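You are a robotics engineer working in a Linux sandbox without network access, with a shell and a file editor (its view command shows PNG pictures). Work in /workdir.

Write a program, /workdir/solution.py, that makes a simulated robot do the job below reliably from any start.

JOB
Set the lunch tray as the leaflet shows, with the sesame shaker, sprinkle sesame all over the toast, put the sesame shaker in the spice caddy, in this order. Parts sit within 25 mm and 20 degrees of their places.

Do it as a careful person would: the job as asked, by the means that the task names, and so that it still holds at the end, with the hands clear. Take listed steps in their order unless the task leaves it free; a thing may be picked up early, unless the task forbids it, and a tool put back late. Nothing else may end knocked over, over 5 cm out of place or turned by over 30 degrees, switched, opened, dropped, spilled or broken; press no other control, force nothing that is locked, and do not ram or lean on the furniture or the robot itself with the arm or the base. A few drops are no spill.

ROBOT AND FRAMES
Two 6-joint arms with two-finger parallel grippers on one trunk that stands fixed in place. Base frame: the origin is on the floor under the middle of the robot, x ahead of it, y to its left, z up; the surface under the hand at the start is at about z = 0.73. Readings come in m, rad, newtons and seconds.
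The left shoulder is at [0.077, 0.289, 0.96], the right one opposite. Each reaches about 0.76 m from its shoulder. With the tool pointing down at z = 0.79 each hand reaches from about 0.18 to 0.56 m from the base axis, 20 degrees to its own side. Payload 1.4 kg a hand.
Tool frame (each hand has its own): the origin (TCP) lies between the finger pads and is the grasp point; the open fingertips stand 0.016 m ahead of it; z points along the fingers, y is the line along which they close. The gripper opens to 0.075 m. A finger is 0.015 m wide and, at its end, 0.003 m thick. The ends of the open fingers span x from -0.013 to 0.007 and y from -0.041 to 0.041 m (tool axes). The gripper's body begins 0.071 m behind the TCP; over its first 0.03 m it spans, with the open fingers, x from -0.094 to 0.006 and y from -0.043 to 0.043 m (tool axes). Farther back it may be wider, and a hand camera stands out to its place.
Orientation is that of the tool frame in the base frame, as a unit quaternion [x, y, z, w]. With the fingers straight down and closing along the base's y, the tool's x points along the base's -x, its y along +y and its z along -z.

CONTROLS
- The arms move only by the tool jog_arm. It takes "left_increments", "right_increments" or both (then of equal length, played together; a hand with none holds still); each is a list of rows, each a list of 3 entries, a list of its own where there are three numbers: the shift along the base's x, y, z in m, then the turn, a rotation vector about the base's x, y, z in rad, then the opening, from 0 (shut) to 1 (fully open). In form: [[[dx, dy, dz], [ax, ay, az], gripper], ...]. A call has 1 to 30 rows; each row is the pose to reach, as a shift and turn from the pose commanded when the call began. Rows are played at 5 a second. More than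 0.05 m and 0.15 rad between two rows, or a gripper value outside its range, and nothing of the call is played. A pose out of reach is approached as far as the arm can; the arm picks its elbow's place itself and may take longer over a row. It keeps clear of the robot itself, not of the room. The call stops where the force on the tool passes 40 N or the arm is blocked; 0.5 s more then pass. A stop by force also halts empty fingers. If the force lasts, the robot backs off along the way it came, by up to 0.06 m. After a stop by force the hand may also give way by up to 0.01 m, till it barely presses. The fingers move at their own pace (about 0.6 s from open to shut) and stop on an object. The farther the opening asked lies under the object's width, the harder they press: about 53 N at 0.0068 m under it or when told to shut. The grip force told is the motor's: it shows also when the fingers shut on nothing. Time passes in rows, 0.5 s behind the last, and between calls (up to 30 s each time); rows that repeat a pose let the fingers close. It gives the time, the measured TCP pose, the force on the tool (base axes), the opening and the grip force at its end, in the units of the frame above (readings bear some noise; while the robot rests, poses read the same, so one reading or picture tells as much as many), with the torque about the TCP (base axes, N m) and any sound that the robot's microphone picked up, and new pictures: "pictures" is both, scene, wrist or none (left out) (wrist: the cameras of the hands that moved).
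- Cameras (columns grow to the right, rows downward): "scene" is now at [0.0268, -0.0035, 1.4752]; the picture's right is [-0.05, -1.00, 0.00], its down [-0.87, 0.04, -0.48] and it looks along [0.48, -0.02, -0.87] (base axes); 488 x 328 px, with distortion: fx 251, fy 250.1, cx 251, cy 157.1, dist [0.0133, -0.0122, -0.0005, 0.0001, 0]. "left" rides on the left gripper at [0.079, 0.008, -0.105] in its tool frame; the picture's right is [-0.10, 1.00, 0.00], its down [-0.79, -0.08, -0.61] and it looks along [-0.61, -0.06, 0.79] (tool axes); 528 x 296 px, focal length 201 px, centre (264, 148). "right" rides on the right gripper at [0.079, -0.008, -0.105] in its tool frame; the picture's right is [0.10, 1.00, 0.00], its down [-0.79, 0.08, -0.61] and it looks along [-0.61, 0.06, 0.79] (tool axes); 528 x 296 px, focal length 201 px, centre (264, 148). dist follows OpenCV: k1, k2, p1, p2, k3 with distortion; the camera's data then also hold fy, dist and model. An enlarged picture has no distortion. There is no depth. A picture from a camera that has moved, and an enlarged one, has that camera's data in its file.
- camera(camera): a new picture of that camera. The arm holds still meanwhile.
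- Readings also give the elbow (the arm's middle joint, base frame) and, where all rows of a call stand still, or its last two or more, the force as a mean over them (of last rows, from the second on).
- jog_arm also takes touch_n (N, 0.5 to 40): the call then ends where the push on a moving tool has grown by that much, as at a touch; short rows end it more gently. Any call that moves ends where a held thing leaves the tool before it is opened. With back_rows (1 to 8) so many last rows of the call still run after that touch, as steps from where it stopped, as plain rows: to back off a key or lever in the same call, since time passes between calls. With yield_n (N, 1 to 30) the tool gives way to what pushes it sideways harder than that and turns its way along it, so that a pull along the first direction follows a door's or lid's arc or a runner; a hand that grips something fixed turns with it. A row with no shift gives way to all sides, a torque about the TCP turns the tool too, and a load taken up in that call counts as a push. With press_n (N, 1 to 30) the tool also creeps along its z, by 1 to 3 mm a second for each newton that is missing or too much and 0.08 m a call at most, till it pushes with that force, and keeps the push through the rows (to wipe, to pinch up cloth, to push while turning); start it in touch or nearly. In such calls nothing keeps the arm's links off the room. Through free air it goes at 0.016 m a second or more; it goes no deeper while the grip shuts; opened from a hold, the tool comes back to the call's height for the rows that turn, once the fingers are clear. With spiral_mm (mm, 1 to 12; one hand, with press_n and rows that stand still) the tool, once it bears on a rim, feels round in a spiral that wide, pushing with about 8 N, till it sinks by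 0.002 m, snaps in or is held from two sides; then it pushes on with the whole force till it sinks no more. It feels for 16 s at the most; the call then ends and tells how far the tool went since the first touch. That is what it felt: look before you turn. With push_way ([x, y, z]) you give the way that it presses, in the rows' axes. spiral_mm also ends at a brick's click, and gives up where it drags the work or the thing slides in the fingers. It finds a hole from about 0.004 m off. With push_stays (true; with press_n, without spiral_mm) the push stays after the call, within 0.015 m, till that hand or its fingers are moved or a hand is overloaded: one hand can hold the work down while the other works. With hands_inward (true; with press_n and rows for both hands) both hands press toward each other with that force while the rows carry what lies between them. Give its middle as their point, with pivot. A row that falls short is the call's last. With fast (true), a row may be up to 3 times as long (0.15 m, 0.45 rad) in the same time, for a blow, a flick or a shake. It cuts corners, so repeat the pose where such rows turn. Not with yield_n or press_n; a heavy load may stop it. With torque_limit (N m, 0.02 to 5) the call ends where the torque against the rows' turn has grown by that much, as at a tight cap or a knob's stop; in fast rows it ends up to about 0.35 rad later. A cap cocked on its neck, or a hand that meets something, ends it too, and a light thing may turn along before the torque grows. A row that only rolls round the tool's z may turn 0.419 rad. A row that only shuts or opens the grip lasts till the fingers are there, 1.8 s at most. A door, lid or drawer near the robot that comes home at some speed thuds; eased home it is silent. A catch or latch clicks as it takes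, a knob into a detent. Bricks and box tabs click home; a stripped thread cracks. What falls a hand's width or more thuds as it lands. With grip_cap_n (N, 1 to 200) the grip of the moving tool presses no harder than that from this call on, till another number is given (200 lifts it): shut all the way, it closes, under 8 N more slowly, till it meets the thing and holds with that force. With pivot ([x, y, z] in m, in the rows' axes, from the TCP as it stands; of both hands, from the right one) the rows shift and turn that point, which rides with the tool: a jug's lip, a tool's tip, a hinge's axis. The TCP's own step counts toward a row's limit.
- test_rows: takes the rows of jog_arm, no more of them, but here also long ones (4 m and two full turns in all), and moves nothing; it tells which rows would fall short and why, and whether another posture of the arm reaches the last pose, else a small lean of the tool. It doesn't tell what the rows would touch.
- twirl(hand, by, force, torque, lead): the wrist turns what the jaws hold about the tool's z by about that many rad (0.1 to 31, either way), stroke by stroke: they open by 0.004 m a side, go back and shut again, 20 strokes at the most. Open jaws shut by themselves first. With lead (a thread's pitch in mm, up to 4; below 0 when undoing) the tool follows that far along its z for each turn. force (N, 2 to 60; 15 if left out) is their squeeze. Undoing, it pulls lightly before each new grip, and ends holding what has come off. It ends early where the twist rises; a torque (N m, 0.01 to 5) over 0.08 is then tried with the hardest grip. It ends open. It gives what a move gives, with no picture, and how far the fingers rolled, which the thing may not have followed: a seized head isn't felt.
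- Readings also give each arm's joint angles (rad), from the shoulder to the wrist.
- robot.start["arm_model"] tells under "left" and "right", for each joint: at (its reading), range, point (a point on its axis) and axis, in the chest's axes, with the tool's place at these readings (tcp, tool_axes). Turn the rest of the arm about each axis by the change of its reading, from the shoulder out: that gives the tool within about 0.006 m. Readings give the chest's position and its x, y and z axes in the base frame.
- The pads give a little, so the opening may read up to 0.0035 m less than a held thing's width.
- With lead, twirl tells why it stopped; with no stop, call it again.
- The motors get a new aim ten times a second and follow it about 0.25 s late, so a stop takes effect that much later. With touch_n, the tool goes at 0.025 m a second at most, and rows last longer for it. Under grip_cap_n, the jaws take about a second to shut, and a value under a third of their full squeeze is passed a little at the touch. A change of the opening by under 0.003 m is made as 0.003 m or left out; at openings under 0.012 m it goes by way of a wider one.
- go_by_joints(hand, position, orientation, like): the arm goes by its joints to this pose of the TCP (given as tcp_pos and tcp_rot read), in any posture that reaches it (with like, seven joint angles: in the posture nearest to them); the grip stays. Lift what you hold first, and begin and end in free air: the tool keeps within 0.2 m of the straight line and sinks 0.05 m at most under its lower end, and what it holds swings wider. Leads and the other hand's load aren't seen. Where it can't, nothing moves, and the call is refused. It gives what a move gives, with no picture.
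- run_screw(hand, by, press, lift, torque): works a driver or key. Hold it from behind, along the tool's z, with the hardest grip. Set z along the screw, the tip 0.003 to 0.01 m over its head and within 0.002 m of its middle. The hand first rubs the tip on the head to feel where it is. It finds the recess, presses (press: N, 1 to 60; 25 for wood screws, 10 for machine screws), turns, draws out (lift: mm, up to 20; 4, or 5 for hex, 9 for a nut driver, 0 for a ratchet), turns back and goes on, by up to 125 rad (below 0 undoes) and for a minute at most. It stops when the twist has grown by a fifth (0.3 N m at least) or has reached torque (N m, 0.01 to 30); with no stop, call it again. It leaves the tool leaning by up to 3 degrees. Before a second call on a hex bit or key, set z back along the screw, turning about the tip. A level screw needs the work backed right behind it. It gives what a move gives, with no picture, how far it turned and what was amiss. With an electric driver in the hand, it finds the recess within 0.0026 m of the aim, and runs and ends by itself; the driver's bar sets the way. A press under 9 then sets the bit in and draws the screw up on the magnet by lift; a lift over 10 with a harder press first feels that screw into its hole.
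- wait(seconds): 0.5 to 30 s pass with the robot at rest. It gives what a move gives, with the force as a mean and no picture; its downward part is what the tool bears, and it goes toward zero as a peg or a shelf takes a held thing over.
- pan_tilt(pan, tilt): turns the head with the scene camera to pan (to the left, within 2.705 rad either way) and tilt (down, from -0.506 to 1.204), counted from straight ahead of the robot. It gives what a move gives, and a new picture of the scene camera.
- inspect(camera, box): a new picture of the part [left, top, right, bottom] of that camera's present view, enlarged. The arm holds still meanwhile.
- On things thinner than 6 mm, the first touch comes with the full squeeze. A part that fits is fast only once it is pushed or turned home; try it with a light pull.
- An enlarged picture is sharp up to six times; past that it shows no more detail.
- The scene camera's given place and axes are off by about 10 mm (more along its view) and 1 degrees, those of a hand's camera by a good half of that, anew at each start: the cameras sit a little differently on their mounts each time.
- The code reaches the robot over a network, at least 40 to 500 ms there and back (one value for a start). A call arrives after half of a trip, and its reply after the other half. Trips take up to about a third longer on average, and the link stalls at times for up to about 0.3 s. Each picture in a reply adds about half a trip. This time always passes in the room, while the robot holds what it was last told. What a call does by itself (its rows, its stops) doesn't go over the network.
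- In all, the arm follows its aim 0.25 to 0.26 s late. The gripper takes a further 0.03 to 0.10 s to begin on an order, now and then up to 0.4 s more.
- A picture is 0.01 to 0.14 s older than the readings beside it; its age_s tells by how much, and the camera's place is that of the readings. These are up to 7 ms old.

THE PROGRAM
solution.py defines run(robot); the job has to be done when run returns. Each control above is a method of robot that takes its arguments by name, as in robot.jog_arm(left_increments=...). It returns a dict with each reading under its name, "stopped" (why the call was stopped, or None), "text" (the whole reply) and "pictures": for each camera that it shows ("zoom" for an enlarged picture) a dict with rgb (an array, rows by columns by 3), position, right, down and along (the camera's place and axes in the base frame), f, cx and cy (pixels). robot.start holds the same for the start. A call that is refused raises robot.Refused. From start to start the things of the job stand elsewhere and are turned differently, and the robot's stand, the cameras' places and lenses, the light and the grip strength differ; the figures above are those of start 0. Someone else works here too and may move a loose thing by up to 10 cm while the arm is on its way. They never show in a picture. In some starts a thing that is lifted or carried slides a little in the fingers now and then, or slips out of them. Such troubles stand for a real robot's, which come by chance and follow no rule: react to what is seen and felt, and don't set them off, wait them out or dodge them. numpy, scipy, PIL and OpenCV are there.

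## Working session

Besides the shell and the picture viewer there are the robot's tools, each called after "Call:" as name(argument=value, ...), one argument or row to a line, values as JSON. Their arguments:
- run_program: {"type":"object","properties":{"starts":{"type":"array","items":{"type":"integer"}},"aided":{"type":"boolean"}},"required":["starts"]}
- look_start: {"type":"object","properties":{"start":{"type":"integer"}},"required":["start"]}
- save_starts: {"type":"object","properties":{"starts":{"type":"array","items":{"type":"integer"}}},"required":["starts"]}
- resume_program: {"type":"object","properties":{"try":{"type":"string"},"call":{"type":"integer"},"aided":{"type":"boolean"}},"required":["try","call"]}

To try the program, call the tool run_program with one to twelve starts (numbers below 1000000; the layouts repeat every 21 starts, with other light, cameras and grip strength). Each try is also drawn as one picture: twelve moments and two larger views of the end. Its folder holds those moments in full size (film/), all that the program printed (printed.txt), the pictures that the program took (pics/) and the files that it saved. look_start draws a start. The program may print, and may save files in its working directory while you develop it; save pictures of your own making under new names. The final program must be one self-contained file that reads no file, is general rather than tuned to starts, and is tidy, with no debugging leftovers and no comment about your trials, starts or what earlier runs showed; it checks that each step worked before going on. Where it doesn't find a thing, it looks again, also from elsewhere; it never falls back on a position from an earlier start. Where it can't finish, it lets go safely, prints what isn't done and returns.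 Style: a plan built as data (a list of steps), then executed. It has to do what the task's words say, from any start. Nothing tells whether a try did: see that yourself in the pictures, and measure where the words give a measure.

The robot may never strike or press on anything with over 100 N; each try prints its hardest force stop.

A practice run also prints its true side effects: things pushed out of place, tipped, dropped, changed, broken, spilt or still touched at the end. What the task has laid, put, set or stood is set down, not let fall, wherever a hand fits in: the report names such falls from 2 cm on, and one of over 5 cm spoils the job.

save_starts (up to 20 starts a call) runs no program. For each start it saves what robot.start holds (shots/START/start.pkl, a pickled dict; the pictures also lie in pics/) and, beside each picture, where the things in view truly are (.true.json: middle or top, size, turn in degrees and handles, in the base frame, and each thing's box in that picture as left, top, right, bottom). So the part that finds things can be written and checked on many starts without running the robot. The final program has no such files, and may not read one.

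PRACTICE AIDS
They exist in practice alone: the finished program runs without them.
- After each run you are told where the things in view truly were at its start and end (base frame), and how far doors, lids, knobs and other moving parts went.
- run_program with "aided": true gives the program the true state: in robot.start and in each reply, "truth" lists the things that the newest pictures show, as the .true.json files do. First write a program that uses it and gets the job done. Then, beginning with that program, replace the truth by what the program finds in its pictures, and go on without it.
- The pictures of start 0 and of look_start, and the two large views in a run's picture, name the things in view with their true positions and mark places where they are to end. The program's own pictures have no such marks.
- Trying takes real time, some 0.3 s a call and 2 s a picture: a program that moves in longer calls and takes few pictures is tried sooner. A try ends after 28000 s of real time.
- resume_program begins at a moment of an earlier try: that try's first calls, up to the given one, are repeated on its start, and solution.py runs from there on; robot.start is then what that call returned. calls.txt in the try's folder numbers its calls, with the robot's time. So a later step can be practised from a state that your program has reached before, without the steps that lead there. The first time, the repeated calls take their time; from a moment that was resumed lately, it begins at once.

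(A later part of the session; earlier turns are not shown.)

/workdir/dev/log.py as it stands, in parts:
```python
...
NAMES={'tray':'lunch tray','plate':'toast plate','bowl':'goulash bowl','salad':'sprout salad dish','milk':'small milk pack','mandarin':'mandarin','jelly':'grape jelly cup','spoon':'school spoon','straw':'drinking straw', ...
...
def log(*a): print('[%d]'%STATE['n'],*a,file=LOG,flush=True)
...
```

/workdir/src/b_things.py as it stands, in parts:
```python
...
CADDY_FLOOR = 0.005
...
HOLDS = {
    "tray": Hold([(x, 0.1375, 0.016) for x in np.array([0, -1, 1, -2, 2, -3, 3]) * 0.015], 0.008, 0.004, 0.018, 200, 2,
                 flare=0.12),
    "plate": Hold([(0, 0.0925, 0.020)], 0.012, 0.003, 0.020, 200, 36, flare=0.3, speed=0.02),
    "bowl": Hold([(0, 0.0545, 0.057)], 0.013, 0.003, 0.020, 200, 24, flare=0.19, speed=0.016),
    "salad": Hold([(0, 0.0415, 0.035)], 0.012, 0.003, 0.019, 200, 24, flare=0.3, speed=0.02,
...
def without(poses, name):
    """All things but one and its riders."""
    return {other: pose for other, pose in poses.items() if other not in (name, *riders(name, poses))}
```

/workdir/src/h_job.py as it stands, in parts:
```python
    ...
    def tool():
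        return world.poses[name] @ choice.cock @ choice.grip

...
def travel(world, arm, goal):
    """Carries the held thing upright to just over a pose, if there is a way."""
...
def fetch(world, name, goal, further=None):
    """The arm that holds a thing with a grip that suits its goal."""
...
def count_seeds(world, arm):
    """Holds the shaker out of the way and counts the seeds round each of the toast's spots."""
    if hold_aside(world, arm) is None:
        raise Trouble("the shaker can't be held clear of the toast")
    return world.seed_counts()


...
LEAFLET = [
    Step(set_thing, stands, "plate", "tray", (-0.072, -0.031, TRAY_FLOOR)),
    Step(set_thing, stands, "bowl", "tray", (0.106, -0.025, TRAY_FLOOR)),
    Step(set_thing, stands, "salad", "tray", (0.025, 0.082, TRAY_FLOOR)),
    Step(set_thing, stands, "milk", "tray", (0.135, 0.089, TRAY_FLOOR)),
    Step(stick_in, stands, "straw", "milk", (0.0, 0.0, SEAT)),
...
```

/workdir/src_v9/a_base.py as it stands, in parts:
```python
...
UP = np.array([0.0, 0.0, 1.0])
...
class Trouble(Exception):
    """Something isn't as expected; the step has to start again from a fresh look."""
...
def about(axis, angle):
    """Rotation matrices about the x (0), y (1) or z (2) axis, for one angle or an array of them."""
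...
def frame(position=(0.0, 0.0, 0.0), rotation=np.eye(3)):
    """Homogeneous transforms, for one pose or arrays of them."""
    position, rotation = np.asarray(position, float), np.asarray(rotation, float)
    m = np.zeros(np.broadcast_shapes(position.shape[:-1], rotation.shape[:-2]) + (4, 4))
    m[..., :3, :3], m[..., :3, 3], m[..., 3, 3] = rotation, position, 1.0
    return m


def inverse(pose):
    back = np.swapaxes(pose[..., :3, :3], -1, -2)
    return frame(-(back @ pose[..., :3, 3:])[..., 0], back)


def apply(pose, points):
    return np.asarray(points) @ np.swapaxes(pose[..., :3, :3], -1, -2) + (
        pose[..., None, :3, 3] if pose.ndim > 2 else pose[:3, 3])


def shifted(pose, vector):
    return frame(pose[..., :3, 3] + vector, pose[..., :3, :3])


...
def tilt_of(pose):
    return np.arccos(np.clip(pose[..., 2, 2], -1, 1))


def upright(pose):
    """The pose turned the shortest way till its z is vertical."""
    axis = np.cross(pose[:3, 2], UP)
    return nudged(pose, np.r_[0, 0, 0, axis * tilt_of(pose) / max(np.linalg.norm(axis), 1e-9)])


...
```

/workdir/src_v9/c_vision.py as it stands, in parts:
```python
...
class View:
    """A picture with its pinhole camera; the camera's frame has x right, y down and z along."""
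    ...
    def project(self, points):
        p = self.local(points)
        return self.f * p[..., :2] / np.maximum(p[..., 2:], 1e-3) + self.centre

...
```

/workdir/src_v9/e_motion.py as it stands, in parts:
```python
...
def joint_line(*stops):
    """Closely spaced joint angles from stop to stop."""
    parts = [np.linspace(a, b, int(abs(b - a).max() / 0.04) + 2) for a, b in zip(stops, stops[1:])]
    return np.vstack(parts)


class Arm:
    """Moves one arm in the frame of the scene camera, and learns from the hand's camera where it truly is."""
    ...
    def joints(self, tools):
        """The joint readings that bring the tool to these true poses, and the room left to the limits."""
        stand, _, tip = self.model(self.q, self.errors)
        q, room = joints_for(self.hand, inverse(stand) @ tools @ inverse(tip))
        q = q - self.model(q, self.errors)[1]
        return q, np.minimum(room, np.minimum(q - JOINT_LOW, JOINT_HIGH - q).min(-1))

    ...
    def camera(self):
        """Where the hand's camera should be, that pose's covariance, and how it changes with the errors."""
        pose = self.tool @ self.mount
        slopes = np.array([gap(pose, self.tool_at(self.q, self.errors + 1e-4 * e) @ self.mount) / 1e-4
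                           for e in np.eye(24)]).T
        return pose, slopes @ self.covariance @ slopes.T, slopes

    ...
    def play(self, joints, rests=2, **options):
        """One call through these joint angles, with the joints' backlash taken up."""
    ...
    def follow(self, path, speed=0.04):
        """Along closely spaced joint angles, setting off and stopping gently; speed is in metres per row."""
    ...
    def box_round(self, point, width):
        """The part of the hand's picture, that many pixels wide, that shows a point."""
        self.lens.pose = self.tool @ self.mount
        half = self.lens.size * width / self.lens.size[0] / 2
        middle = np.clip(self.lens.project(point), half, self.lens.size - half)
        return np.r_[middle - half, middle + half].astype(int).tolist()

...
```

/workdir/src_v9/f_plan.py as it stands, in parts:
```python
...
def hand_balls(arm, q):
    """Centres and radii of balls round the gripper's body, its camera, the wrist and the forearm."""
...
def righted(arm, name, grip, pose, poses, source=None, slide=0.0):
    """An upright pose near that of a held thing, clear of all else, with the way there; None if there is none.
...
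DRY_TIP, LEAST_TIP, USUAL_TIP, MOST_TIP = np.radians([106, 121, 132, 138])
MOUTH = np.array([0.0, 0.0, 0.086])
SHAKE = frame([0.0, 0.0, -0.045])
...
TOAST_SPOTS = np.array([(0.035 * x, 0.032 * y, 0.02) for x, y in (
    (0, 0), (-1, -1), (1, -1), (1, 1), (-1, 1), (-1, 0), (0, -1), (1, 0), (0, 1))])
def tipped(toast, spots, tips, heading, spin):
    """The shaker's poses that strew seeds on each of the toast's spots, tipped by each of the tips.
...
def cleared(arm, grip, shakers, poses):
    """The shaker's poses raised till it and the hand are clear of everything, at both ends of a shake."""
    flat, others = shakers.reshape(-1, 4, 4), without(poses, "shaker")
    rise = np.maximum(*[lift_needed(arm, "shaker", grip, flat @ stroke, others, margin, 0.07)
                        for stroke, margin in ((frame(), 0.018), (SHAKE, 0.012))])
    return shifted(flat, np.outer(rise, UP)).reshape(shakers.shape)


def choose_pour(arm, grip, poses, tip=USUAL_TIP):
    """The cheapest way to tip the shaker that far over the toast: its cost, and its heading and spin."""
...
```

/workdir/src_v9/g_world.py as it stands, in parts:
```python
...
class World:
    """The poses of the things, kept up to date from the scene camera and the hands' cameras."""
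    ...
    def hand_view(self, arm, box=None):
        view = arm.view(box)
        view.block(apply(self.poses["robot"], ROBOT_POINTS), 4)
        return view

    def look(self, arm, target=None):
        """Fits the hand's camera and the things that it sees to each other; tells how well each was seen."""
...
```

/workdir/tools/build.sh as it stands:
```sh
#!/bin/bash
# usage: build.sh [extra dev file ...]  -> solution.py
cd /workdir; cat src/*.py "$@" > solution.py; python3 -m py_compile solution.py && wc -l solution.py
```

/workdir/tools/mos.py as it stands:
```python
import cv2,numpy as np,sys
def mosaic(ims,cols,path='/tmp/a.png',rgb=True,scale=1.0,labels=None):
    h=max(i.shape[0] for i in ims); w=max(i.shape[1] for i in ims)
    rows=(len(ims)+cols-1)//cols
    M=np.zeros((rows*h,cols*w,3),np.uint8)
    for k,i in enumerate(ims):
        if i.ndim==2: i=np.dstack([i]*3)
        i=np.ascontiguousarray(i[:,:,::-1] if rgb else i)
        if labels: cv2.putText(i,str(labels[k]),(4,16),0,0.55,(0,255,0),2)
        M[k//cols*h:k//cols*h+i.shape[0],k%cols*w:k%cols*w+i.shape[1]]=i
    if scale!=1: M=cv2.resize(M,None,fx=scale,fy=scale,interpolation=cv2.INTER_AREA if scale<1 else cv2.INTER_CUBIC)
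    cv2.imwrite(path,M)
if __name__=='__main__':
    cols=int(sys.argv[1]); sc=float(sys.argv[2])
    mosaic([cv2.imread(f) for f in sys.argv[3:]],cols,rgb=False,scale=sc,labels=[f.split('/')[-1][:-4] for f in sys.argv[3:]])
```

```bash
cd /workdir; python3 tools/mos.py 3 1.0 runs/056_start44/v{119,126,159,191,197,226}.jpg; sed -n '/^BOTTLE\|^COLLAR/,+2p' src/b_things.py; sed -n 105,232p src/b_things.py; ls runs/056_start44/pics | tail -4
```

```text
BOTTLE = lathe((0.021, 0.0), (0.021, 0.053), (0.0118, 0.078), (0.0118, 0.086))
COLLAR = lathe((0.0118, 0.078), (0.0118, 0.086))
CUP = lathe((0.026, 0.0335), (0.018, 0.0))

class Solid(NamedTuple):
    """An upright prism with rounded corners, in its thing's frame; with a wall, only its rim."""
    half_x: float
    half_y: float
    corner: float
    top: float
    wall: float = 0.0
    x: float = 0.0
    y: float = 0.0


def cylinder(radius, top):
    return [Solid(radius, radius, radius, top)]


SOLIDS = {
    "tray": [Solid(0.180, 0.140, 0.028, TRAY_FLOOR), Solid(0.180, 0.140, 0.028, 0.016, wall=0.007)],
    "leaflet": [Solid(0.215, 0.1, 0.0, 0.09 * (k + 1), y=0.095 + 0.02 * k) for k in range(3)],
    "plate": cylinder(0.094, 0.020),
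    "toast": [Solid(0.063, 0.060, 0.012, 0.022)],
    "bowl": cylinder(0.056, 0.057),
    "salad": cylinder(0.044, 0.036),
    "milk": [Solid(0.027, 0.027, 0.001, 0.072)],
    "mandarin": cylinder(0.027, 0.040),
    "jelly": cylinder(0.026, 0.034),
    "spoon": [Solid(0.0755, 0.007, 0.004, 0.008), Solid(0.020, 0.016, 0.016, 0.008, x=0.0555)],
    "rest": [Solid(0.006, 0.016, 0.0, 0.005, x=x) for x in (-0.040, 0.025)],
    "straw": cylinder(0.007, 0.125),
    "holder": cylinder(0.028, 0.030),
    "shaker": cylinder(0.021, 0.086),
    "caddy": [Solid(0.050, 0.040, 0.008, CADDY_FLOOR), Solid(0.050, 0.040, 0.008, 0.022, wall=0.006)],
    "robot": [Solid(0.16, 0.44, 0.0, 0.13)],
}


HULLS = {
    "straw": grid([0.0], [0.0], [0.0, 0.03, 0.06]),
    "shaker": np.vstack([circle(0.021, 0.0, 8), circle(0.021, 0.058, 8), circle(0.012, 0.086, 4)]),
}


class Hold(NamedTuple):
    """How a thing is gripped: at one of some points of its own frame, with the fingers closing along its y."""
    points: list
    depth: float            # how far the fingertips reach past that point
    width: float
    opening: float
    force: float
    spins: int              # the turns about its axis that leave it the same
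    flare: float = 0.0      # how far the gripped wall leans outward
    leans: tuple = (0.0,)   # how far the fingers may lean against the gripped faces
    askew: tuple = ((0, 0, 0),)  # turns by which the open fingers may miss the faces; shutting, they turn the thing
    speed: float = 0.03     # metres per row while it is carried
    sag: float = 0.08       # how far it may have tipped in the fingers since it was last seen
    slide: float = 0.012    # how much lower it may come to hang and still be held
    frail: bool = False     # whether the first touch of a shutting grip would crush it


HOLDS = {
    "tray": Hold([(x, 0.1375, 0.016) for x in np.array([0, -1, 1, -2, 2, -3, 3]) * 0.015], 0.008, 0.004, 0.018, 200, 2,
                 flare=0.12),
    "plate": Hold([(0, 0.0925, 0.020)], 0.012, 0.003, 0.020, 200, 36, flare=0.3, speed=0.02),
    "bowl": Hold([(0, 0.0545, 0.057)], 0.013, 0.003, 0.020, 200, 24, flare=0.19, speed=0.016),
    "salad": Hold([(0, 0.0415, 0.035)], 0.012, 0.003, 0.019, 200, 24, flare=0.3, speed=0.02,
                  askew=tuple((-lean, 0, 0) for lean in (0.0, 0.45, 0.6, 0.68, 0.75, 0.82))),
    "milk": Hold([(0, 0, 0.050)], 0.014, 0.054, 0.075, 8, 4, slide=0.034,
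                 askew=((0, 0, 0), (0, 0, 0.22), (0, 0, -0.22))),
    "mandarin": Hold([(0, 0, 0.021)], 0.011, 0.054, 0.072, 6, 24, slide=0.018),
    "jelly": Hold([(0, 0, 0.032)], 0.013, 0.052, 0.070, 6, 24, slide=0.018),
    "spoon": Hold([(x, 0, 0.004) for x in (-0.005, -0.018, -0.060)], 0.004, 0.012, 0.026, 25, 1, slide=0.024,
                  leans=tuple(np.linspace(-0.72, 0.72, 13))),
    "straw": Hold([(0, 0, 0.108), (0, 0, 0.094)], 0.012, 0.006, 0.026, 200, 24, slide=0.028, frail=True),
    "shaker": Hold([(0, 0, 0.052)], 0.014, 0.042, 0.066, 200, 24, sag=0.01, slide=0.034),
}


class Fall(NamedTuple):
    """A tall thing that may topple. Lying, it is handled as a thing of its own, whose x runs to the top."""
    radius: float
    length: float
    looks: list  # (colour, what a pixel counts without and with it, points whose convex hull shows it)
    grips: list  # where it may be taken, from its foot

    @property
    def lying(self):
        return frame([-self.length / 2, 0, self.radius], about(1, np.pi / 2))


FALLS = {
    "milk": Fall(0.027, MILK_TOP, [("carton", (-0.7, 1.0), carton(MILK_TOP)), ("blue", (-0.1, 0.7), carton(0.02))],
                 [0.046, 0.036, 0.026]),
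    "straw": Fall(0.003, 0.125, [("red", (-0.4, 1.0), TUBE)], [0.078, 0.072, 0.066, 0.098, 0.115]),
    "jelly": Fall(0.022, 0.034, [("cup", (-0.7, 1.0), CUP), ("pale", (-0.05, 0.7), circle(0.026, 0.0335))], [0.031]),
    "shaker": Fall(0.021, 0.086, [("glass", (-0.7, 1.0), BOTTLE), ("moss", (-0.2, 1.5), COLLAR)],
                   [0.050, 0.038, 0.026, 0.014]),
}


def fallen(name):
    return "fallen " + name


def describe_fallen(name, fall):
    half, radius, hold = fall.length / 2, fall.radius, HOLDS[name]
    SHAPES[fallen(name)] = Shape([(colour, apply(fall.lying, points)) for colour, _, points in fall.looks], [],
                                 2 * np.pi, hides=False)
    SOLIDS[fallen(name)] = [Solid(half, radius, radius / 3, 2 * radius)]
    hold = hold._replace(points=[(x - half, 0, radius * height) for x in fall.grips for height in (1.0, 1.3)],
                         opening=min(hold.opening, hold.width + 0.018), spins=1, leans=(0.0, 0.3, -0.3), sag=0.05)
    if name == "straw":
        hold = hold._replace(points=hold.points[::2], depth=0.0045, opening=0.018, spins=2, leans=(0.0,))
    HOLDS[fallen(name)] = hold


for item in FALLS.items():
    describe_fallen(*item)


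def riders(name, poses):
    """What lies on the named thing or sticks in it."""
    return [rider for rider, carrier, within in (("toast", "plate", 0.05), ("straw", "milk", 0.028)) if carrier == name
            and rider in poses and name in poses and np.linalg.norm((poses[rider] - poses[name])[:2, 3]) < within]


def without(poses, name):
    """All things but one and its riders."""
    return {other: pose for other, pose in poses.items() if other not in (name, *riders(name, poses))}
829_zoom.json
829_zoom.png
830_zoom.json
830_zoom.png
```

View /tmp/a.png

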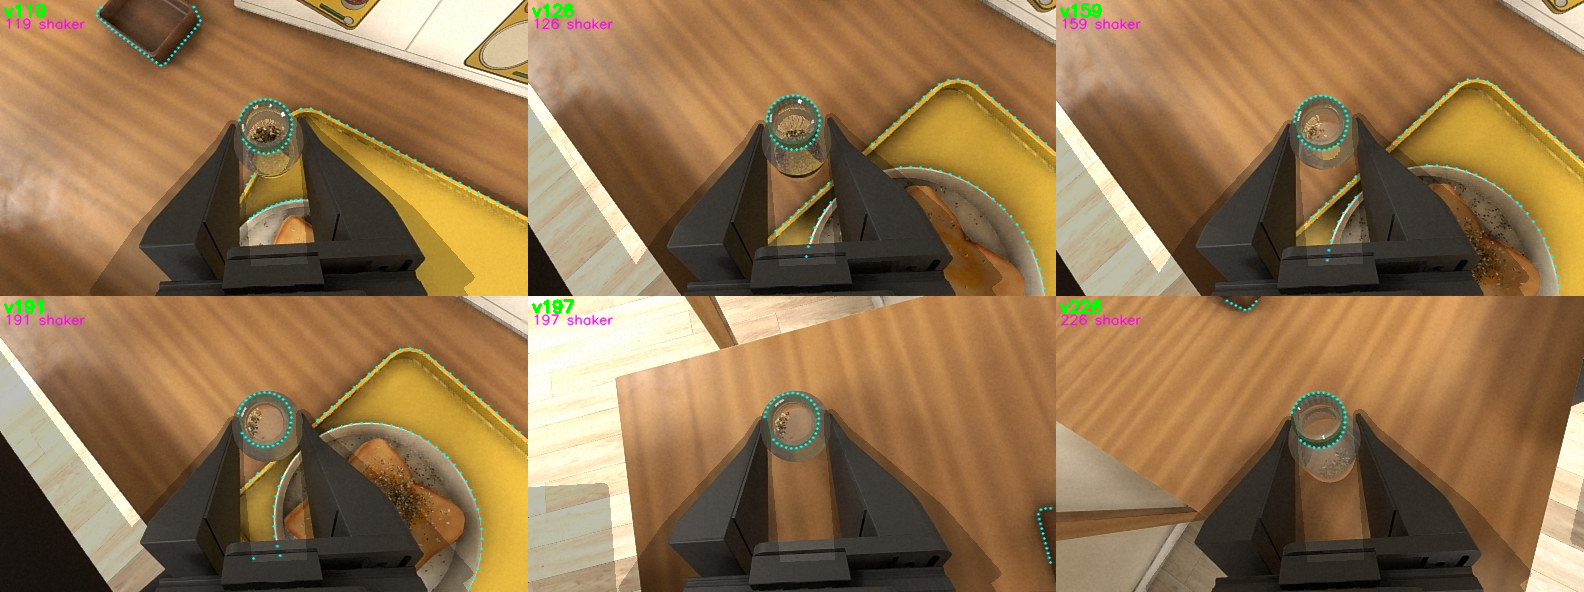

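```bash
cd /workdir; cat > dev/t_sp.py <<'E'

PLAN = [LEAFLET[0], *PLAN[-2:]]
MOST_DOSES=2
_play0=Arm.play
_wi=World.__init__
def _w(s,r): _wi(s,r); STATE['w']=s
World.__init__=_w
def _play(arm,joints,rests=2,**o):
    r=_play0(arm,joints,rests,**o)
    if o.get('fast'):
        w=STATE['w']; toast=w.poses['toast']; middle=w.lens.project(toast[:3,3]+0.02*UP)
        box=np.r_[middle-[51,34],middle+[51,34]].astype(int).tolist()
        view=View(w.robot.inspect(camera='scene',box=box)['pictures']['zoom'],w.gains,w.eye)
        t=STATE['truth'][NAMES['shaker']]; sh=arm.tool@inverse(arm.grip)
        log('    shake model %.1f true %s'%(np.degrees(tilt_of(sh)),t['tilt']))
        c,rad=hand_balls(arm,arm.q[None])
        pickle.dump(dict(rgb=view.rgb.astype(np.uint8),pose=view.pose,f=view.f,centre=view.centre,toast=toast,shaker=sh,tool=arm.tool,c=c[0],rad=rad,true=t['tilt']),open('k%03d.pkl'%STATE['n'],'wb'))
    return r
Arm.play=_play
_feel0=World.feel
def _feel(w,arm,view):
    out=_feel0(w,arm,view)
    if arm.held=='shaker':
        z=w.hand_view(arm,arm.box_round(apply(w.poses['shaker'],[0,0,0.05]),240))
        pickle.dump(dict(rgb=z.rgb.astype(np.uint8),blocked=z.blocked>0,pose=z.pose,f=z.f,centre=z.centre,shaker=w.poses['shaker'],tool=arm.tool,truth=STATE['truth'][NAMES['shaker']]),open('z%03d.pkl'%STATE['n'],'wb'))
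        STATE['view']=view
    return out
World.feel=_feel
E
tools/build.sh dev/log.py dev/t_sp.py
```

```text
2361 solution.py
```

Call:
run_program(
  starts=[78,3,13,44],
  aided=true,
)

```text
start 78: the program ran to its end; ended at 662 s after 311 calls; force stops 0; side effects: none; picture: runs/057_start78/film.png
truly, at the start (base frame, m): lunch tray middle [0.422, -0.061, 0.738], turned -87.0 degrees; toast plate middle [0.368, 0.256, 0.74], turned -99.0 degrees; goulash bowl middle [0.335, -0.362, 0.758], turned -92.0 degrees; sprout salad dish middle [0.463, -0.319, 0.747], turned -89.0 degrees; small milk pack middle [0.681, -0.381, 0.766], turned 124.0 degrees; mandarin middle [0.365, -0.495, 0.75], turned -142.0 degrees; grape jelly cup middle [0.465, -0.538, 0.747], turned 110.0 degrees; school spoon middle [0.582, -0.471, 0.746], turned -78.0 degrees; drinking straw middle [0.554, -0.3, 0.797], turned -114.0 degrees; sesame shaker middle [0.521, 0.208, 0.773], turned 37.0 degrees; honey toast middle [0.368, 0.255, 0.743]; caddy top [0.578, 0.346, 0.735], turned -104.0 degrees; spoon rest middle [0.58, -0.463, 0.736], turned -78.0 degrees; straw holder middle [0.554, -0.3, 0.747], turned -114.0 degrees
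truly, at the end (base frame, m): lunch tray middle [0.422, -0.061, 0.738], turned -87.0 degrees; toast plate middle [0.386, 0.009, 0.744], turned -97.0 degrees; goulash bowl middle [0.335, -0.362, 0.758], turned -92.0 degrees; sprout salad dish middle [0.463, -0.319, 0.747], turned -89.0 degrees; small milk pack middle [0.681, -0.381, 0.766], turned 124.0 degrees; mandarin middle [0.365, -0.495, 0.75], turned -142.0 degrees; grape jelly cup middle [0.465, -0.538, 0.747], turned 110.0 degrees; school spoon middle [0.582, -0.471, 0.746], turned -78.0 degrees; drinking straw middle [0.554, -0.3, 0.797], turned -114.0 degrees; sesame shaker middle [0.58, 0.348, 0.778], turned 115.0 degrees; honey toast middle [0.385, 0.009, 0.747]; caddy top [0.578, 0.346, 0.735], turned -104.0 degrees
Trouble: the shaker gives too little sesame
Trouble: the shaker gives too little sesame
Trouble: the shaker gives too little sesame
Trouble: the shaker gives too little sesame
Trouble: the shaker gives too little sesame
Trouble: the shaker gives too little sesame
Trouble: the shaker gives too little sesame
Not done: sprinkle shaker, toast

start 3: the program ran to its end; ended at 704 s after 317 calls; force stops 0; side effects: none; picture: runs/057_start3/film.png
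truly, at the start (base frame, m): lunch tray middle [0.423, 0.075, 0.738], turned -5.0 degrees; toast plate middle [0.352, 0.397, 0.74], turned -77.0 degrees; goulash bowl middle [0.309, -0.256, 0.758], turned -57.0 degrees; sprout salad dish middle [0.478, -0.189, 0.747], turned -101.0 degrees; small milk pack middle [0.619, -0.283, 0.766], turned -35.0 degrees; mandarin middle [0.467, -0.295, 0.75], turned 15.0 degrees; grape jelly cup middle [0.491, -0.495, 0.747], turned -176.0 degrees; school spoon middle [0.543, -0.364, 0.746], turned -89.0 degrees; drinking straw middle [0.575, -0.201, 0.797], turned -86.0 degrees; sesame shaker middle [0.528, 0.283, 0.773], turned -30.0 degrees; honey toast middle [0.352, 0.396, 0.743]; caddy top [0.586, 0.422, 0.735], turned -84.0 degrees; spoon rest middle [0.543, -0.356, 0.736], turned -89.0 degrees
truly, at the end (base frame, m): lunch tray middle [0.423, 0.075, 0.738], turned -5.0 degrees; toast plate middle [0.496, 0.1, 0.744], turned -60.0 degrees; goulash bowl middle [0.309, -0.256, 0.758], turned -57.0 degrees; sprout salad dish middle [0.478, -0.189, 0.747], turned -101.0 degrees; small milk pack middle [0.619, -0.283, 0.766], turned -35.0 degrees; mandarin middle [0.467, -0.295, 0.75], turned 15.0 degrees; grape jelly cup middle [0.491, -0.495, 0.747], turned -176.0 degrees; school spoon middle [0.543, -0.364, 0.746], turned -89.0 degrees; drinking straw middle [0.575, -0.201, 0.797], turned -86.0 degrees; sesame shaker middle [0.588, 0.421, 0.778], turned 87.0 degrees; honey toast middle [0.494, 0.098, 0.747]; caddy top [0.586, 0.422, 0.735], turned -84.0 degrees
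Trouble: the shaker gives too little sesame
Trouble: the shaker gives too little sesame
Trouble: the shaker gives too little sesame
Trouble: the shaker gives too little sesame
Trouble: the shaker gives too little sesame
Trouble: the shaker gives too little sesame
Trouble: the shaker gives too little sesame
Not done: sprinkle shaker, toast

start 13: the program ran to its end; ended at 665 s after 341 calls; force stops 0; side effects: none; picture: runs/057_start13/film.png
truly, at the start (base frame, m): lunch tray middle [0.414, -0.006, 0.738], turned -83.0 degrees; toast plate middle [0.292, 0.313, 0.74], turned -90.0 degrees; goulash bowl middle [0.281, -0.298, 0.758], turned -85.0 degrees; sprout salad dish middle [0.415, -0.265, 0.747], turned -90.0 degrees; small milk pack middle [0.311, -0.498, 0.766], turned 139.0 degrees; mandarin middle [0.213, -0.501, 0.75], turned -58.0 degrees; grape jelly cup middle [0.675, -0.297, 0.747], turned 125.0 degrees; school spoon middle [0.439, -0.431, 0.746], turned -83.0 degrees; drinking straw middle [0.534, -0.264, 0.797], turned -61.0 degrees; sesame shaker middle [0.573, 0.237, 0.773], turned -110.0 degrees; honey toast middle [0.292, 0.313, 0.743]; caddy top [0.528, 0.344, 0.735], turned -94.0 degrees; straw holder middle [0.534, -0.264, 0.747], turned -61.0 degrees; spoon rest middle [0.438, -0.423, 0.736], turned -83.0 degrees
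truly, at the end (base frame, m): lunch tray middle [0.414, -0.006, 0.738], turned -83.0 degrees; toast plate middle [0.373, 0.057, 0.744], turned -103.0 degrees; goulash bowl middle [0.281, -0.298, 0.758], turned -85.0 degrees; sprout salad dish middle [0.415, -0.265, 0.747], turned -90.0 degrees; small milk pack middle [0.311, -0.498, 0.766], turned 139.0 degrees; mandarin middle [0.213, -0.501, 0.75], turned -58.0 degrees; grape jelly cup middle [0.675, -0.297, 0.747], turned 125.0 degrees; school spoon middle [0.439, -0.431, 0.746], turned -83.0 degrees; drinking straw middle [0.534, -0.264, 0.797], turned -61.0 degrees; sesame shaker middle [0.529, 0.348, 0.778], turned -145.0 degrees; honey toast middle [0.372, 0.057, 0.747]; caddy top [0.528, 0.344, 0.735], turned -94.0 degrees
Trouble: the shaker gives too little sesame
Trouble: the shaker gives too little sesame
Trouble: the shaker gives too little sesame
Trouble: the shaker gives too little sesame
Trouble: the shaker gives too little sesame
Trouble: the shaker gives too little sesame
Not done: sprinkle shaker, toast

start 44: the program ran to its end; ended at 351 s after 178 calls; force stops 0; side effects: none; picture: runs/057_start44/film.png
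truly, at the start (base frame, m): lunch tray middle [0.376, -0.103, 0.738], turned -92.0 degrees; toast plate middle [0.321, 0.273, 0.74], turned -90.0 degrees; goulash bowl middle [0.268, -0.386, 0.758], turned -12.0 degrees; sprout salad dish middle [0.404, -0.391, 0.747], turned -92.0 degrees; small milk pack middle [0.406, -0.497, 0.766], turned -64.0 degrees; mandarin middle [0.375, -0.59, 0.75], turned -21.0 degrees; grape jelly cup middle [0.59, -0.416, 0.747], turned 43.0 degrees; school spoon middle [0.503, -0.443, 0.746], turned -100.0 degrees; drinking straw middle [0.579, -0.337, 0.797], turned -78.0 degrees; sesame shaker middle [0.527, 0.173, 0.773], turned 4.0 degrees; honey toast middle [0.321, 0.273, 0.743]; caddy top [0.538, 0.283, 0.735], turned -99.0 degrees; spoon rest middle [0.504, -0.435, 0.736], turned -100.0 degrees; spice caddy middle [0.538, 0.283, 0.741], turned -99.0 degrees
truly, at the end (base frame, m): lunch tray middle [0.376, -0.103, 0.738], turned -92.0 degrees; toast plate middle [0.348, -0.031, 0.744], turned -91.0 degrees; goulash bowl middle [0.268, -0.386, 0.758], turned -12.0 degrees; sprout salad dish middle [0.404, -0.391, 0.747], turned -92.0 degrees; small milk pack middle [0.406, -0.497, 0.766], turned -64.0 degrees; mandarin middle [0.375, -0.59, 0.75], turned -21.0 degrees; grape jelly cup middle [0.59, -0.416, 0.747], turned 43.0 degrees; school spoon middle [0.503, -0.443, 0.746], turned -100.0 degrees; drinking straw middle [0.579, -0.337, 0.797], turned -78.0 degrees; sesame shaker middle [0.543, 0.282, 0.778], turned -3.0 degrees; honey toast middle [0.347, -0.032, 0.747]; caddy top [0.538, 0.283, 0.735], turned -99.0 degrees
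```

```bash
cd /workdir; python3 - <<'E'
import pickle,sys,glob,numpy as np,cv2
sys.path.insert(0,'tools')
from mos import mosaic
ims=[];labs=[]
for s in (78,3,13,44):
    fs=sorted(glob.glob(f'runs/057_start{s}/k*.pkl'))
    for f in [fs[i] for i in (3,4,6,10,13) if i<len(fs)]:
        d=pickle.load(open(f,'rb')); ims.append(d['rgb']); labs.append(f"{s} {f[-7:-4]} true {d['true']}")
print(ims[0].shape)
mosaic(ims,5,'/tmp/a.png',labels=labs,scale=0.62)
E
for s in 78 3 13 44; do grep -E "seeds|dose spots" runs/057_start$s/log.txt | cut -c1-130|head -5;  grep shake\  runs/057_start$s/log.txt | awk '{printf "%s/%s ",$4,$6}'; echo; done
```

```text
(327, 488, 3)
[83] seeds [0 0 0 0 0 0 0 0 0] n 49 on 4 
[118]   dose spots [4 3 0 1 2 3 4] tips [116.  118.4 121.  122.2 123.4 124.6 125.8] way [220. 350.] mouth [57. 62. 65. 64. 67. 68.
[122] seeds [0 2 1 0 0 0 0 0 1] n 56 on 9 
[157]   dose spots [4 3 0 1 2 3 4] tips [122.  124.4 127.  128.2 129.4 130.6 131.8] way [220. 350.] mouth [61. 66. 68. 67. 71. 72.
[161] seeds [81 38  8  7 70 43 21 14 33] n 537 on 436 
116.5/118 118.5/119 121.4/123 122.1/123 123.9/125 124.7/126 126.2/127 122.6/124 124.7/126 127.4/128 128.5/129 130.0/131 130.7/132 131.6/132 
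[78] seeds [0 0 0 0 0 0 0 0 0] n 52 on 8 
[113]   dose spots [4 3 0 1 2 3 4] tips [116.  118.4 121.  122.2 123.4 124.6 125.8] way [230.  10.] mouth [59. 62. 64. 64. 65. 68.
[116] seeds [14  3  0  1 29 16  3  3 12] n 158 on 123 
[149]   dose spots [7 6 1 2 3 6 7] tips [122.  124.4 127.  128.2 129.4 130.6 131.8] way [250.  40.] mouth [77. 80. 82. 83. 84. 84.
[153] seeds [36  4 28 57 36 22 30 95 32] n 572 on 478 
116.4/118 118.6/120 121.2/122 122.3/123 123.8/125 125.2/126 125.8/127 122.0/123 124.5/126 127.2/128 128.3/129 129.6/131 131.0/132 131.8/133 
[80] seeds [0 0 0 0 0 0 0 0 0] n 40 on 2 
[113]   dose spots [4 3 0 1 2 3 4] tips [116.  118.4 121.  122.2 123.4 124.6 125.8] way [60. 10.] mouth [59. 62. 65. 64. 66. 69. 7
[116] seeds [0 1 0 0 7 9 2 0 2] n 69 on 28 
[156] seeds [0 1 0 0 6 9 3 0 2] n 64 on 27 
[189]   dose spots [7 3 0 1 2 3 7] tips [116.6 119.  121.6 122.8 124.  125.2 126.4] way [170.  50.] mouth [57. 61. 68. 71. 71. 73.
116.2/115 118.6/118 121.5/121 122.4/121 124.2/123 125.0/124 126.0/125 116.7/118 119.3/121 122.0/122 122.8/123 124.1/124 125.5/124 126.4/125 
[77] seeds [0 0 0 0 0 0 0 0 0] n 50 on 2 
[110]   dose spots [4 3 0 1 2 3 4] tips [116.  118.4 121.  122.2 123.4 124.6 125.8] way [40.  0.] mouth [64. 66. 71. 72. 74. 73. 7
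[113] seeds [15  4 18 11 36 10 12 16 15] n 256 on 182 
[146]   dose spots [6 5 0 1 3 5 6] tips [122.  124.4 127.  128.2 129.3 130.5 131.6] way [50. 10.] mouth [63. 66. 69. 70. 69. 72. 7
[149] seeds [62 19 19 36 39 44 50 25 38] n 528 on 447 
116.5/118 118.8/120 121.2/123 122.2/124 123.8/125 125.0/126 126.2/128 122.0/123 124.6/126 127.3/129 128.4/130 129.5/131 130.8/132 132.1/133 
```

View /tmp/a.png

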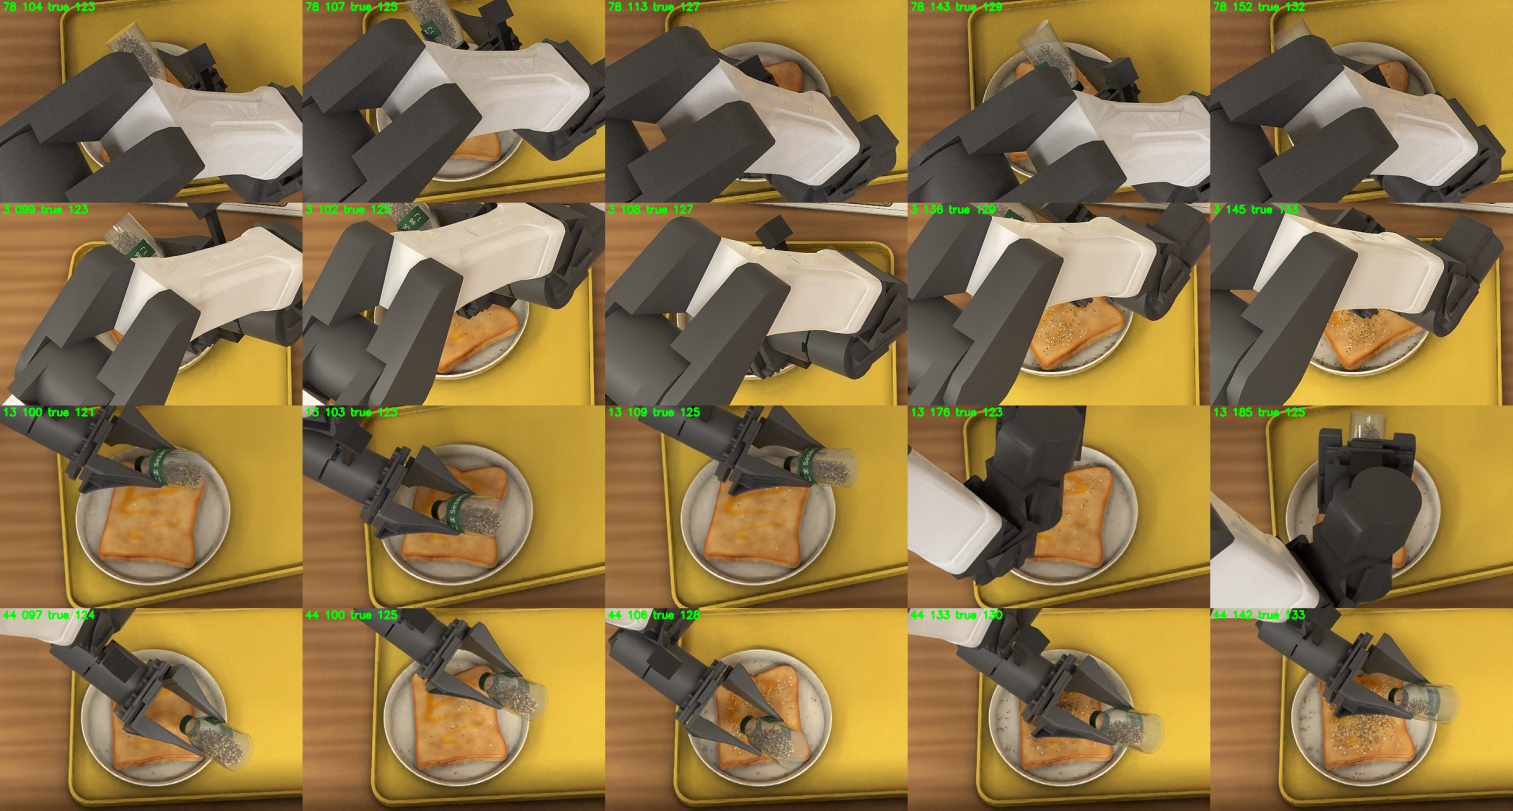

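```bash
cd /workdir; cat > dev/t_peck.py <<'E'

PLAN = [LEAFLET[0], *PLAN[-2:]]
SETS={(0.422,-0.061):(112,0.06),(0.423,0.075):(118,0.06),(0.414,-0.006):(112,0.08),(0.376,-0.103):(118,0.045),(0.376,0.003):(106,0.08),(0.356,0.016):(106,0.105)}
def dose(world, arm, way, spots, tips):
    grip = arm.grip
    shakers = tipped(world.poses["toast"], TOAST_SPOTS[[spots[0], *spots]], [DRY_TIP, *tips], *way)
    shakers = cleared(arm, grip, shakers, world.poses)
    level = righted(arm, "shaker", grip, shakers[0], without(world.poses, "shaker"), upright(world.poses["shaker"]), HOLDS["shaker"].slide)
    if not (level and travel(world, arm, shifted(level[0], -0.012 * UP))): raise Trouble("no way")
    world.look(arm,'plate')
    righting = level[1]; out=[]
    try:
        arm.follow(joint_line(arm.q, *righting[::-1]), 0.03)
        for shaker in shakers[1:]:
            back, forth = arm.joints(np.array([shaker @ SHAKE, shaker]) @ arm.grip)[0]
            arm.follow(joint_line(arm.q, back), 0.015)
            c=STATE['reply']['clock']; r=arm.play([forth, back], fast=True); out.append(round(r['clock']-c,2))
        arm.robot.camera(camera=arm.hand)
        log('    shake true',STATE['truth'][NAMES['shaker']]['tilt'],out,'way',np.degrees(way),'mouth %.0f'%((apply(shakers[-1],MOUTH)[2]-world.poses['toast'][2,3]-0.02)*1000))
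    finally:
        if arm.held: arm.follow(joint_line(arm.q, *righting[np.argmin(abs(righting - arm.q).sum(1)):]), 0.03)
    world.look(arm)
    return apply(shakers[-1],MOUTH)
def sprinkle(world, step):
    global SHAKE,DRY_TIP
    c=STATE['truth']['lunch tray']['centre']; deg,amp=SETS[min(SETS,key=lambda k:np.hypot(k[0]-c[0],k[1]-c[1]))]
    log('SETTING',deg,amp); SHAKE=frame([0,0,-amp]); DRY_TIP=np.radians(100); tip=np.radians(deg)
    world.sprinkled=True
    arm = fetch(world, "shaker", lambda: world.poses["caddy"] @ frame(CADDY_FLOOR * UP), lambda arm, grip: choose_pour(arm, grip, world.poses,tip)[0])
    count_seeds(world, arm); old=STATE['seeds']
    for n in (2,2,2,2,4):
        way=choose_pour(arm,arm.grip,world.poses,tip)[1]
        mouth=dose(world,arm,way,[0]*n,[tip]*n); count_seeds(world,arm)
        s=STATE['seeds']; new=s[np.linalg.norm(s[:,None]-old,axis=2).min(1)>0.0015]; old=s
        d=(new-mouth[:2])@about(2,way[0])[:2,:2]*1000
        if len(d): log('    NEW',n,len(new),'median',np.median(d,0),'sd',(np.percentile(d,84,0)-np.percentile(d,16,0))/2)
PLAN[1]=PLAN[1]._replace(act=sprinkle)
E
tools/build.sh dev/log.py dev/t_peck.py
```

```text
2370 solution.py
```

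Call:
run_program(
  starts=[78,3,13,44,91,1],
  aided=true,
)

```text
start 78: the program ran to its end; ended at 500 s after 197 calls; force stops 0; side effects: none; picture: runs/058_start78/film.png
truly, at the start (base frame, m): lunch tray middle [0.422, -0.061, 0.738], turned -87.0 degrees; toast plate middle [0.368, 0.256, 0.74], turned -99.0 degrees; goulash bowl middle [0.335, -0.362, 0.758], turned -92.0 degrees; sprout salad dish middle [0.463, -0.319, 0.747], turned -89.0 degrees; small milk pack middle [0.681, -0.381, 0.766], turned 124.0 degrees; mandarin middle [0.365, -0.495, 0.75], turned -142.0 degrees; grape jelly cup middle [0.465, -0.538, 0.747], turned 110.0 degrees; school spoon middle [0.582, -0.471, 0.746], turned -78.0 degrees; drinking straw middle [0.554, -0.3, 0.797], turned -114.0 degrees; sesame shaker middle [0.521, 0.208, 0.773], turned 37.0 degrees; honey toast middle [0.368, 0.255, 0.743]; caddy top [0.578, 0.346, 0.735], turned -104.0 degrees; spoon rest middle [0.58, -0.463, 0.736], turned -78.0 degrees; straw holder middle [0.554, -0.3, 0.747], turned -114.0 degrees
truly, at the end (base frame, m): lunch tray middle [0.422, -0.061, 0.738], turned -87.0 degrees; toast plate middle [0.386, 0.009, 0.744], turned -97.0 degrees; goulash bowl middle [0.335, -0.362, 0.758], turned -92.0 degrees; sprout salad dish middle [0.463, -0.319, 0.747], turned -89.0 degrees; small milk pack middle [0.681, -0.381, 0.766], turned 124.0 degrees; mandarin middle [0.365, -0.495, 0.75], turned -142.0 degrees; grape jelly cup middle [0.465, -0.538, 0.747], turned 110.0 degrees; school spoon middle [0.582, -0.471, 0.746], turned -78.0 degrees; drinking straw middle [0.554, -0.3, 0.797], turned -114.0 degrees; sesame shaker middle [0.579, 0.346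, 0.778], turned 98.0 degrees; honey toast middle [0.385, 0.008, 0.747]; caddy top [0.578, 0.346, 0.735], turned -104.0 degrees

start 3: the program ran to its end; ended at 489 s after 198 calls; force stops 0; side effects: none; picture: runs/058_start3/film.png
truly, at the start (base frame, m): lunch tray middle [0.423, 0.075, 0.738], turned -5.0 degrees; toast plate middle [0.352, 0.397, 0.74], turned -77.0 degrees; goulash bowl middle [0.309, -0.256, 0.758], turned -57.0 degrees; sprout salad dish middle [0.478, -0.189, 0.747], turned -101.0 degrees; small milk pack middle [0.619, -0.283, 0.766], turned -35.0 degrees; mandarin middle [0.467, -0.295, 0.75], turned 15.0 degrees; grape jelly cup middle [0.491, -0.495, 0.747], turned -176.0 degrees; school spoon middle [0.543, -0.364, 0.746], turned -89.0 degrees; drinking straw middle [0.575, -0.201, 0.797], turned -86.0 degrees; sesame shaker middle [0.528, 0.283, 0.773], turned -30.0 degrees; honey toast middle [0.352, 0.396, 0.743]; caddy top [0.586, 0.422, 0.735], turned -84.0 degrees; spoon rest middle [0.543, -0.356, 0.736], turned -89.0 degrees
truly, at the end (base frame, m): lunch tray middle [0.423, 0.075, 0.738], turned -5.0 degrees; toast plate middle [0.498, 0.099, 0.744], turned -69.0 degrees; goulash bowl middle [0.309, -0.256, 0.758], turned -57.0 degrees; sprout salad dish middle [0.478, -0.189, 0.747], turned -101.0 degrees; small milk pack middle [0.619, -0.283, 0.766], turned -35.0 degrees; mandarin middle [0.467, -0.295, 0.75], turned 15.0 degrees; grape jelly cup middle [0.491, -0.495, 0.747], turned -176.0 degrees; school spoon middle [0.543, -0.364, 0.746], turned -89.0 degrees; drinking straw middle [0.575, -0.201, 0.797], turned -86.0 degrees; sesame shaker middle [0.588, 0.421, 0.778],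 turned -24.0 degrees; honey toast middle [0.5, 0.099, 0.747]; caddy top [0.586, 0.422, 0.735], turned -84.0 degrees

start 13: the program ran to its end; ended at 433 s after 194 calls; force stops 0; side effects: none; picture: runs/058_start13/film.png
truly, at the start (base frame, m): lunch tray middle [0.414, -0.006, 0.738], turned -83.0 degrees; toast plate middle [0.292, 0.313, 0.74], turned -90.0 degrees; goulash bowl middle [0.281, -0.298, 0.758], turned -85.0 degrees; sprout salad dish middle [0.415, -0.265, 0.747], turned -90.0 degrees; small milk pack middle [0.311, -0.498, 0.766], turned 139.0 degrees; mandarin middle [0.213, -0.501, 0.75], turned -58.0 degrees; grape jelly cup middle [0.675, -0.297, 0.747], turned 125.0 degrees; school spoon middle [0.439, -0.431, 0.746], turned -83.0 degrees; drinking straw middle [0.534, -0.264, 0.797], turned -61.0 degrees; sesame shaker middle [0.573, 0.237, 0.773], turned -110.0 degrees; honey toast middle [0.292, 0.313, 0.743]; caddy top [0.528, 0.344, 0.735], turned -94.0 degrees; straw holder middle [0.534, -0.264, 0.747], turned -61.0 degrees; spoon rest middle [0.438, -0.423, 0.736], turned -83.0 degrees
truly, at the end (base frame, m): lunch tray middle [0.414, -0.006, 0.738], turned -83.0 degrees; toast plate middle [0.372, 0.058, 0.744], turned -103.0 degrees; goulash bowl middle [0.281, -0.298, 0.758], turned -85.0 degrees; sprout salad dish middle [0.415, -0.265, 0.747], turned -90.0 degrees; small milk pack middle [0.311, -0.498, 0.766], turned 139.0 degrees; mandarin middle [0.213, -0.501, 0.75], turned -58.0 degrees; grape jelly cup middle [0.675, -0.297, 0.747], turned 125.0 degrees; school spoon middle [0.439, -0.431, 0.746], turned -83.0 degrees; drinking straw middle [0.534, -0.264, 0.797], turned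 -61.0 degrees; sesame shaker middle [0.536, 0.348, 0.778], turned -48.0 degrees; honey toast middle [0.372, 0.058, 0.747]; caddy top [0.528, 0.344, 0.735], turned -94.0 degrees

start 44: the program ran to its end; ended at 451 s after 184 calls; force stops 0; side effects: none; picture: runs/058_start44/film.png
truly, at the start (base frame, m): lunch tray middle [0.376, -0.103, 0.738], turned -92.0 degrees; toast plate middle [0.321, 0.273, 0.74], turned -90.0 degrees; goulash bowl middle [0.268, -0.386, 0.758], turned -12.0 degrees; sprout salad dish middle [0.404, -0.391, 0.747], turned -92.0 degrees; small milk pack middle [0.406, -0.497, 0.766], turned -64.0 degrees; mandarin middle [0.375, -0.59, 0.75], turned -21.0 degrees; grape jelly cup middle [0.59, -0.416, 0.747], turned 43.0 degrees; school spoon middle [0.503, -0.443, 0.746], turned -100.0 degrees; drinking straw middle [0.579, -0.337, 0.797], turned -78.0 degrees; sesame shaker middle [0.527, 0.173, 0.773], turned 4.0 degrees; honey toast middle [0.321, 0.273, 0.743]; caddy top [0.538, 0.283, 0.735], turned -99.0 degrees; spoon rest middle [0.504, -0.435, 0.736], turned -100.0 degrees; spice caddy middle [0.538, 0.283, 0.741], turned -99.0 degrees
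truly, at the end (base frame, m): lunch tray middle [0.376, -0.103, 0.738], turned -92.0 degrees; toast plate middle [0.347, -0.031, 0.744], turned -92.0 degrees; goulash bowl middle [0.268, -0.386, 0.758], turned -12.0 degrees; sprout salad dish middle [0.404, -0.391, 0.747], turned -92.0 degrees; small milk pack middle [0.406, -0.497, 0.766], turned -64.0 degrees; mandarin middle [0.375, -0.59, 0.75], turned -21.0 degrees; grape jelly cup middle [0.59, -0.416, 0.747], turned 43.0 degrees; school spoon middle [0.503, -0.443, 0.746], turned -100.0 degrees; drinking straw middle [0.579, -0.337, 0.797], turned -78.0 degrees; sesame shaker middle [0.545, 0.282, 0.778], turned -26.0 degrees; honey toast middle [0.347, -0.032, 0.747]; caddy top [0.538, 0.283, 0.735], turned -99.0 degrees

start 91: the program ran to its end; ended at 418 s after 194 calls; force stops 0; side effects: none; picture: runs/058_start91/film.png
truly, at the start (base frame, m): lunch tray middle [0.376, 0.003, 0.738], turned -88.0 degrees; toast plate middle [0.294, 0.336, 0.74], turned -88.0 degrees; goulash bowl middle [0.253, -0.275, 0.758], turned -15.0 degrees; sprout salad dish middle [0.67, -0.306, 0.747], turned -99.0 degrees; small milk pack middle [0.612, -0.432, 0.766], turned 90.0 degrees; mandarin middle [0.327, -0.424, 0.75], turned 113.0 degrees; grape jelly cup middle [0.241, -0.476, 0.747], turned 150.0 degrees; school spoon middle [0.446, -0.392, 0.746], turned -122.0 degrees; drinking straw middle [0.419, -0.258, 0.797], turned -61.0 degrees; sesame shaker middle [0.523, 0.277, 0.773], turned 83.0 degrees; honey toast middle [0.294, 0.335, 0.743]; caddy top [0.474, 0.404, 0.735], turned -106.0 degrees; spoon rest middle [0.45, -0.385, 0.736], turned -122.0 degrees; straw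 holder middle [0.419, -0.258, 0.747], turned -61.0 degrees
truly, at the end (base frame, m): lunch tray middle [0.376, 0.003, 0.738], turned -88.0 degrees; toast plate middle [0.344, 0.076, 0.744], turned -104.0 degrees; goulash bowl middle [0.253, -0.275, 0.758], turned -15.0 degrees; sprout salad dish middle [0.67, -0.306, 0.747], turned -99.0 degrees; small milk pack middle [0.612, -0.432, 0.766], turned 90.0 degrees; mandarin middle [0.327, -0.424, 0.75], turned 113.0 degrees; grape jelly cup middle [0.241, -0.476, 0.747], turned 150.0 degrees; school spoon middle [0.446, -0.392, 0.746], turned -122.0 degrees; drinking straw middle [0.419, -0.258, 0.797], turned -61.0 degrees; sesame shaker middle [0.476, 0.405, 0.778], turned 51.0 degrees; honey toast middle [0.343, 0.076, 0.747]; caddy top [0.474, 0.404, 0.735], turned -106.0 degrees

start 1: the program ran to its end; ended at 428 s after 191 calls; force stops 0; side effects: none; picture: runs/058_start1/film.png
truly, at the start (base frame, m): lunch tray middle [0.356, 0.016, 0.738], turned 91.0 degrees; toast plate middle [0.295, 0.332, 0.74], turned -84.0 degrees; goulash bowl middle [0.277, -0.272, 0.758], turned 10.0 degrees; sprout salad dish middle [0.424, -0.232, 0.747], turned -94.0 degrees; small milk pack middle [0.283, -0.538, 0.766], turned -42.0 degrees; mandarin middle [0.266, -0.457, 0.75], turned 178.0 degrees; grape jelly cup middle [0.625, -0.389, 0.747], turned 27.0 degrees; school spoon middle [0.463, -0.371, 0.746], turned -95.0 degrees; drinking straw middle [0.603, -0.226, 0.797], turned -68.0 degrees; sesame shaker middle [0.517, 0.245, 0.773], turned -145.0 degrees; honey toast middle [0.296, 0.332, 0.743]; caddy top [0.478, 0.384, 0.735], turned -67.0 degrees; spice caddy middle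 [0.478, 0.384, 0.741], turned -67.0 degrees; spoon rest middle [0.463, -0.364, 0.736], turned -95.0 degrees; school lunch leaflet middle [0.71, 0.065, 0.863], turned -81.0 degrees; straw holder middle [0.603, -0.226, 0.747], turned -68.0 degrees
truly, at the end (base frame, m): lunch tray middle [0.356, 0.016, 0.738], turned 91.0 degrees; toast plate middle [0.324, 0.085, 0.744], turned -83.0 degrees; goulash bowl middle [0.277, -0.272, 0.758], turned 10.0 degrees; sprout salad dish middle [0.424, -0.232, 0.747], turned -94.0 degrees; small milk pack middle [0.283, -0.538, 0.766], turned -42.0 degrees; mandarin middle [0.266, -0.457, 0.75], turned 178.0 degrees; grape jelly cup middle [0.625, -0.389, 0.747], turned 27.0 degrees; school spoon middle [0.463, -0.371, 0.746], turned -95.0 degrees; drinking straw middle [0.603, -0.226, 0.797], turned -68.0 degrees; sesame shaker middle [0.495, 0.381, 0.778], turned -150.0 degrees; honey toast middle [0.325, 0.084, 0.747]; caddy top [0.48, 0.384, 0.735], turned -66.0 degrees
```

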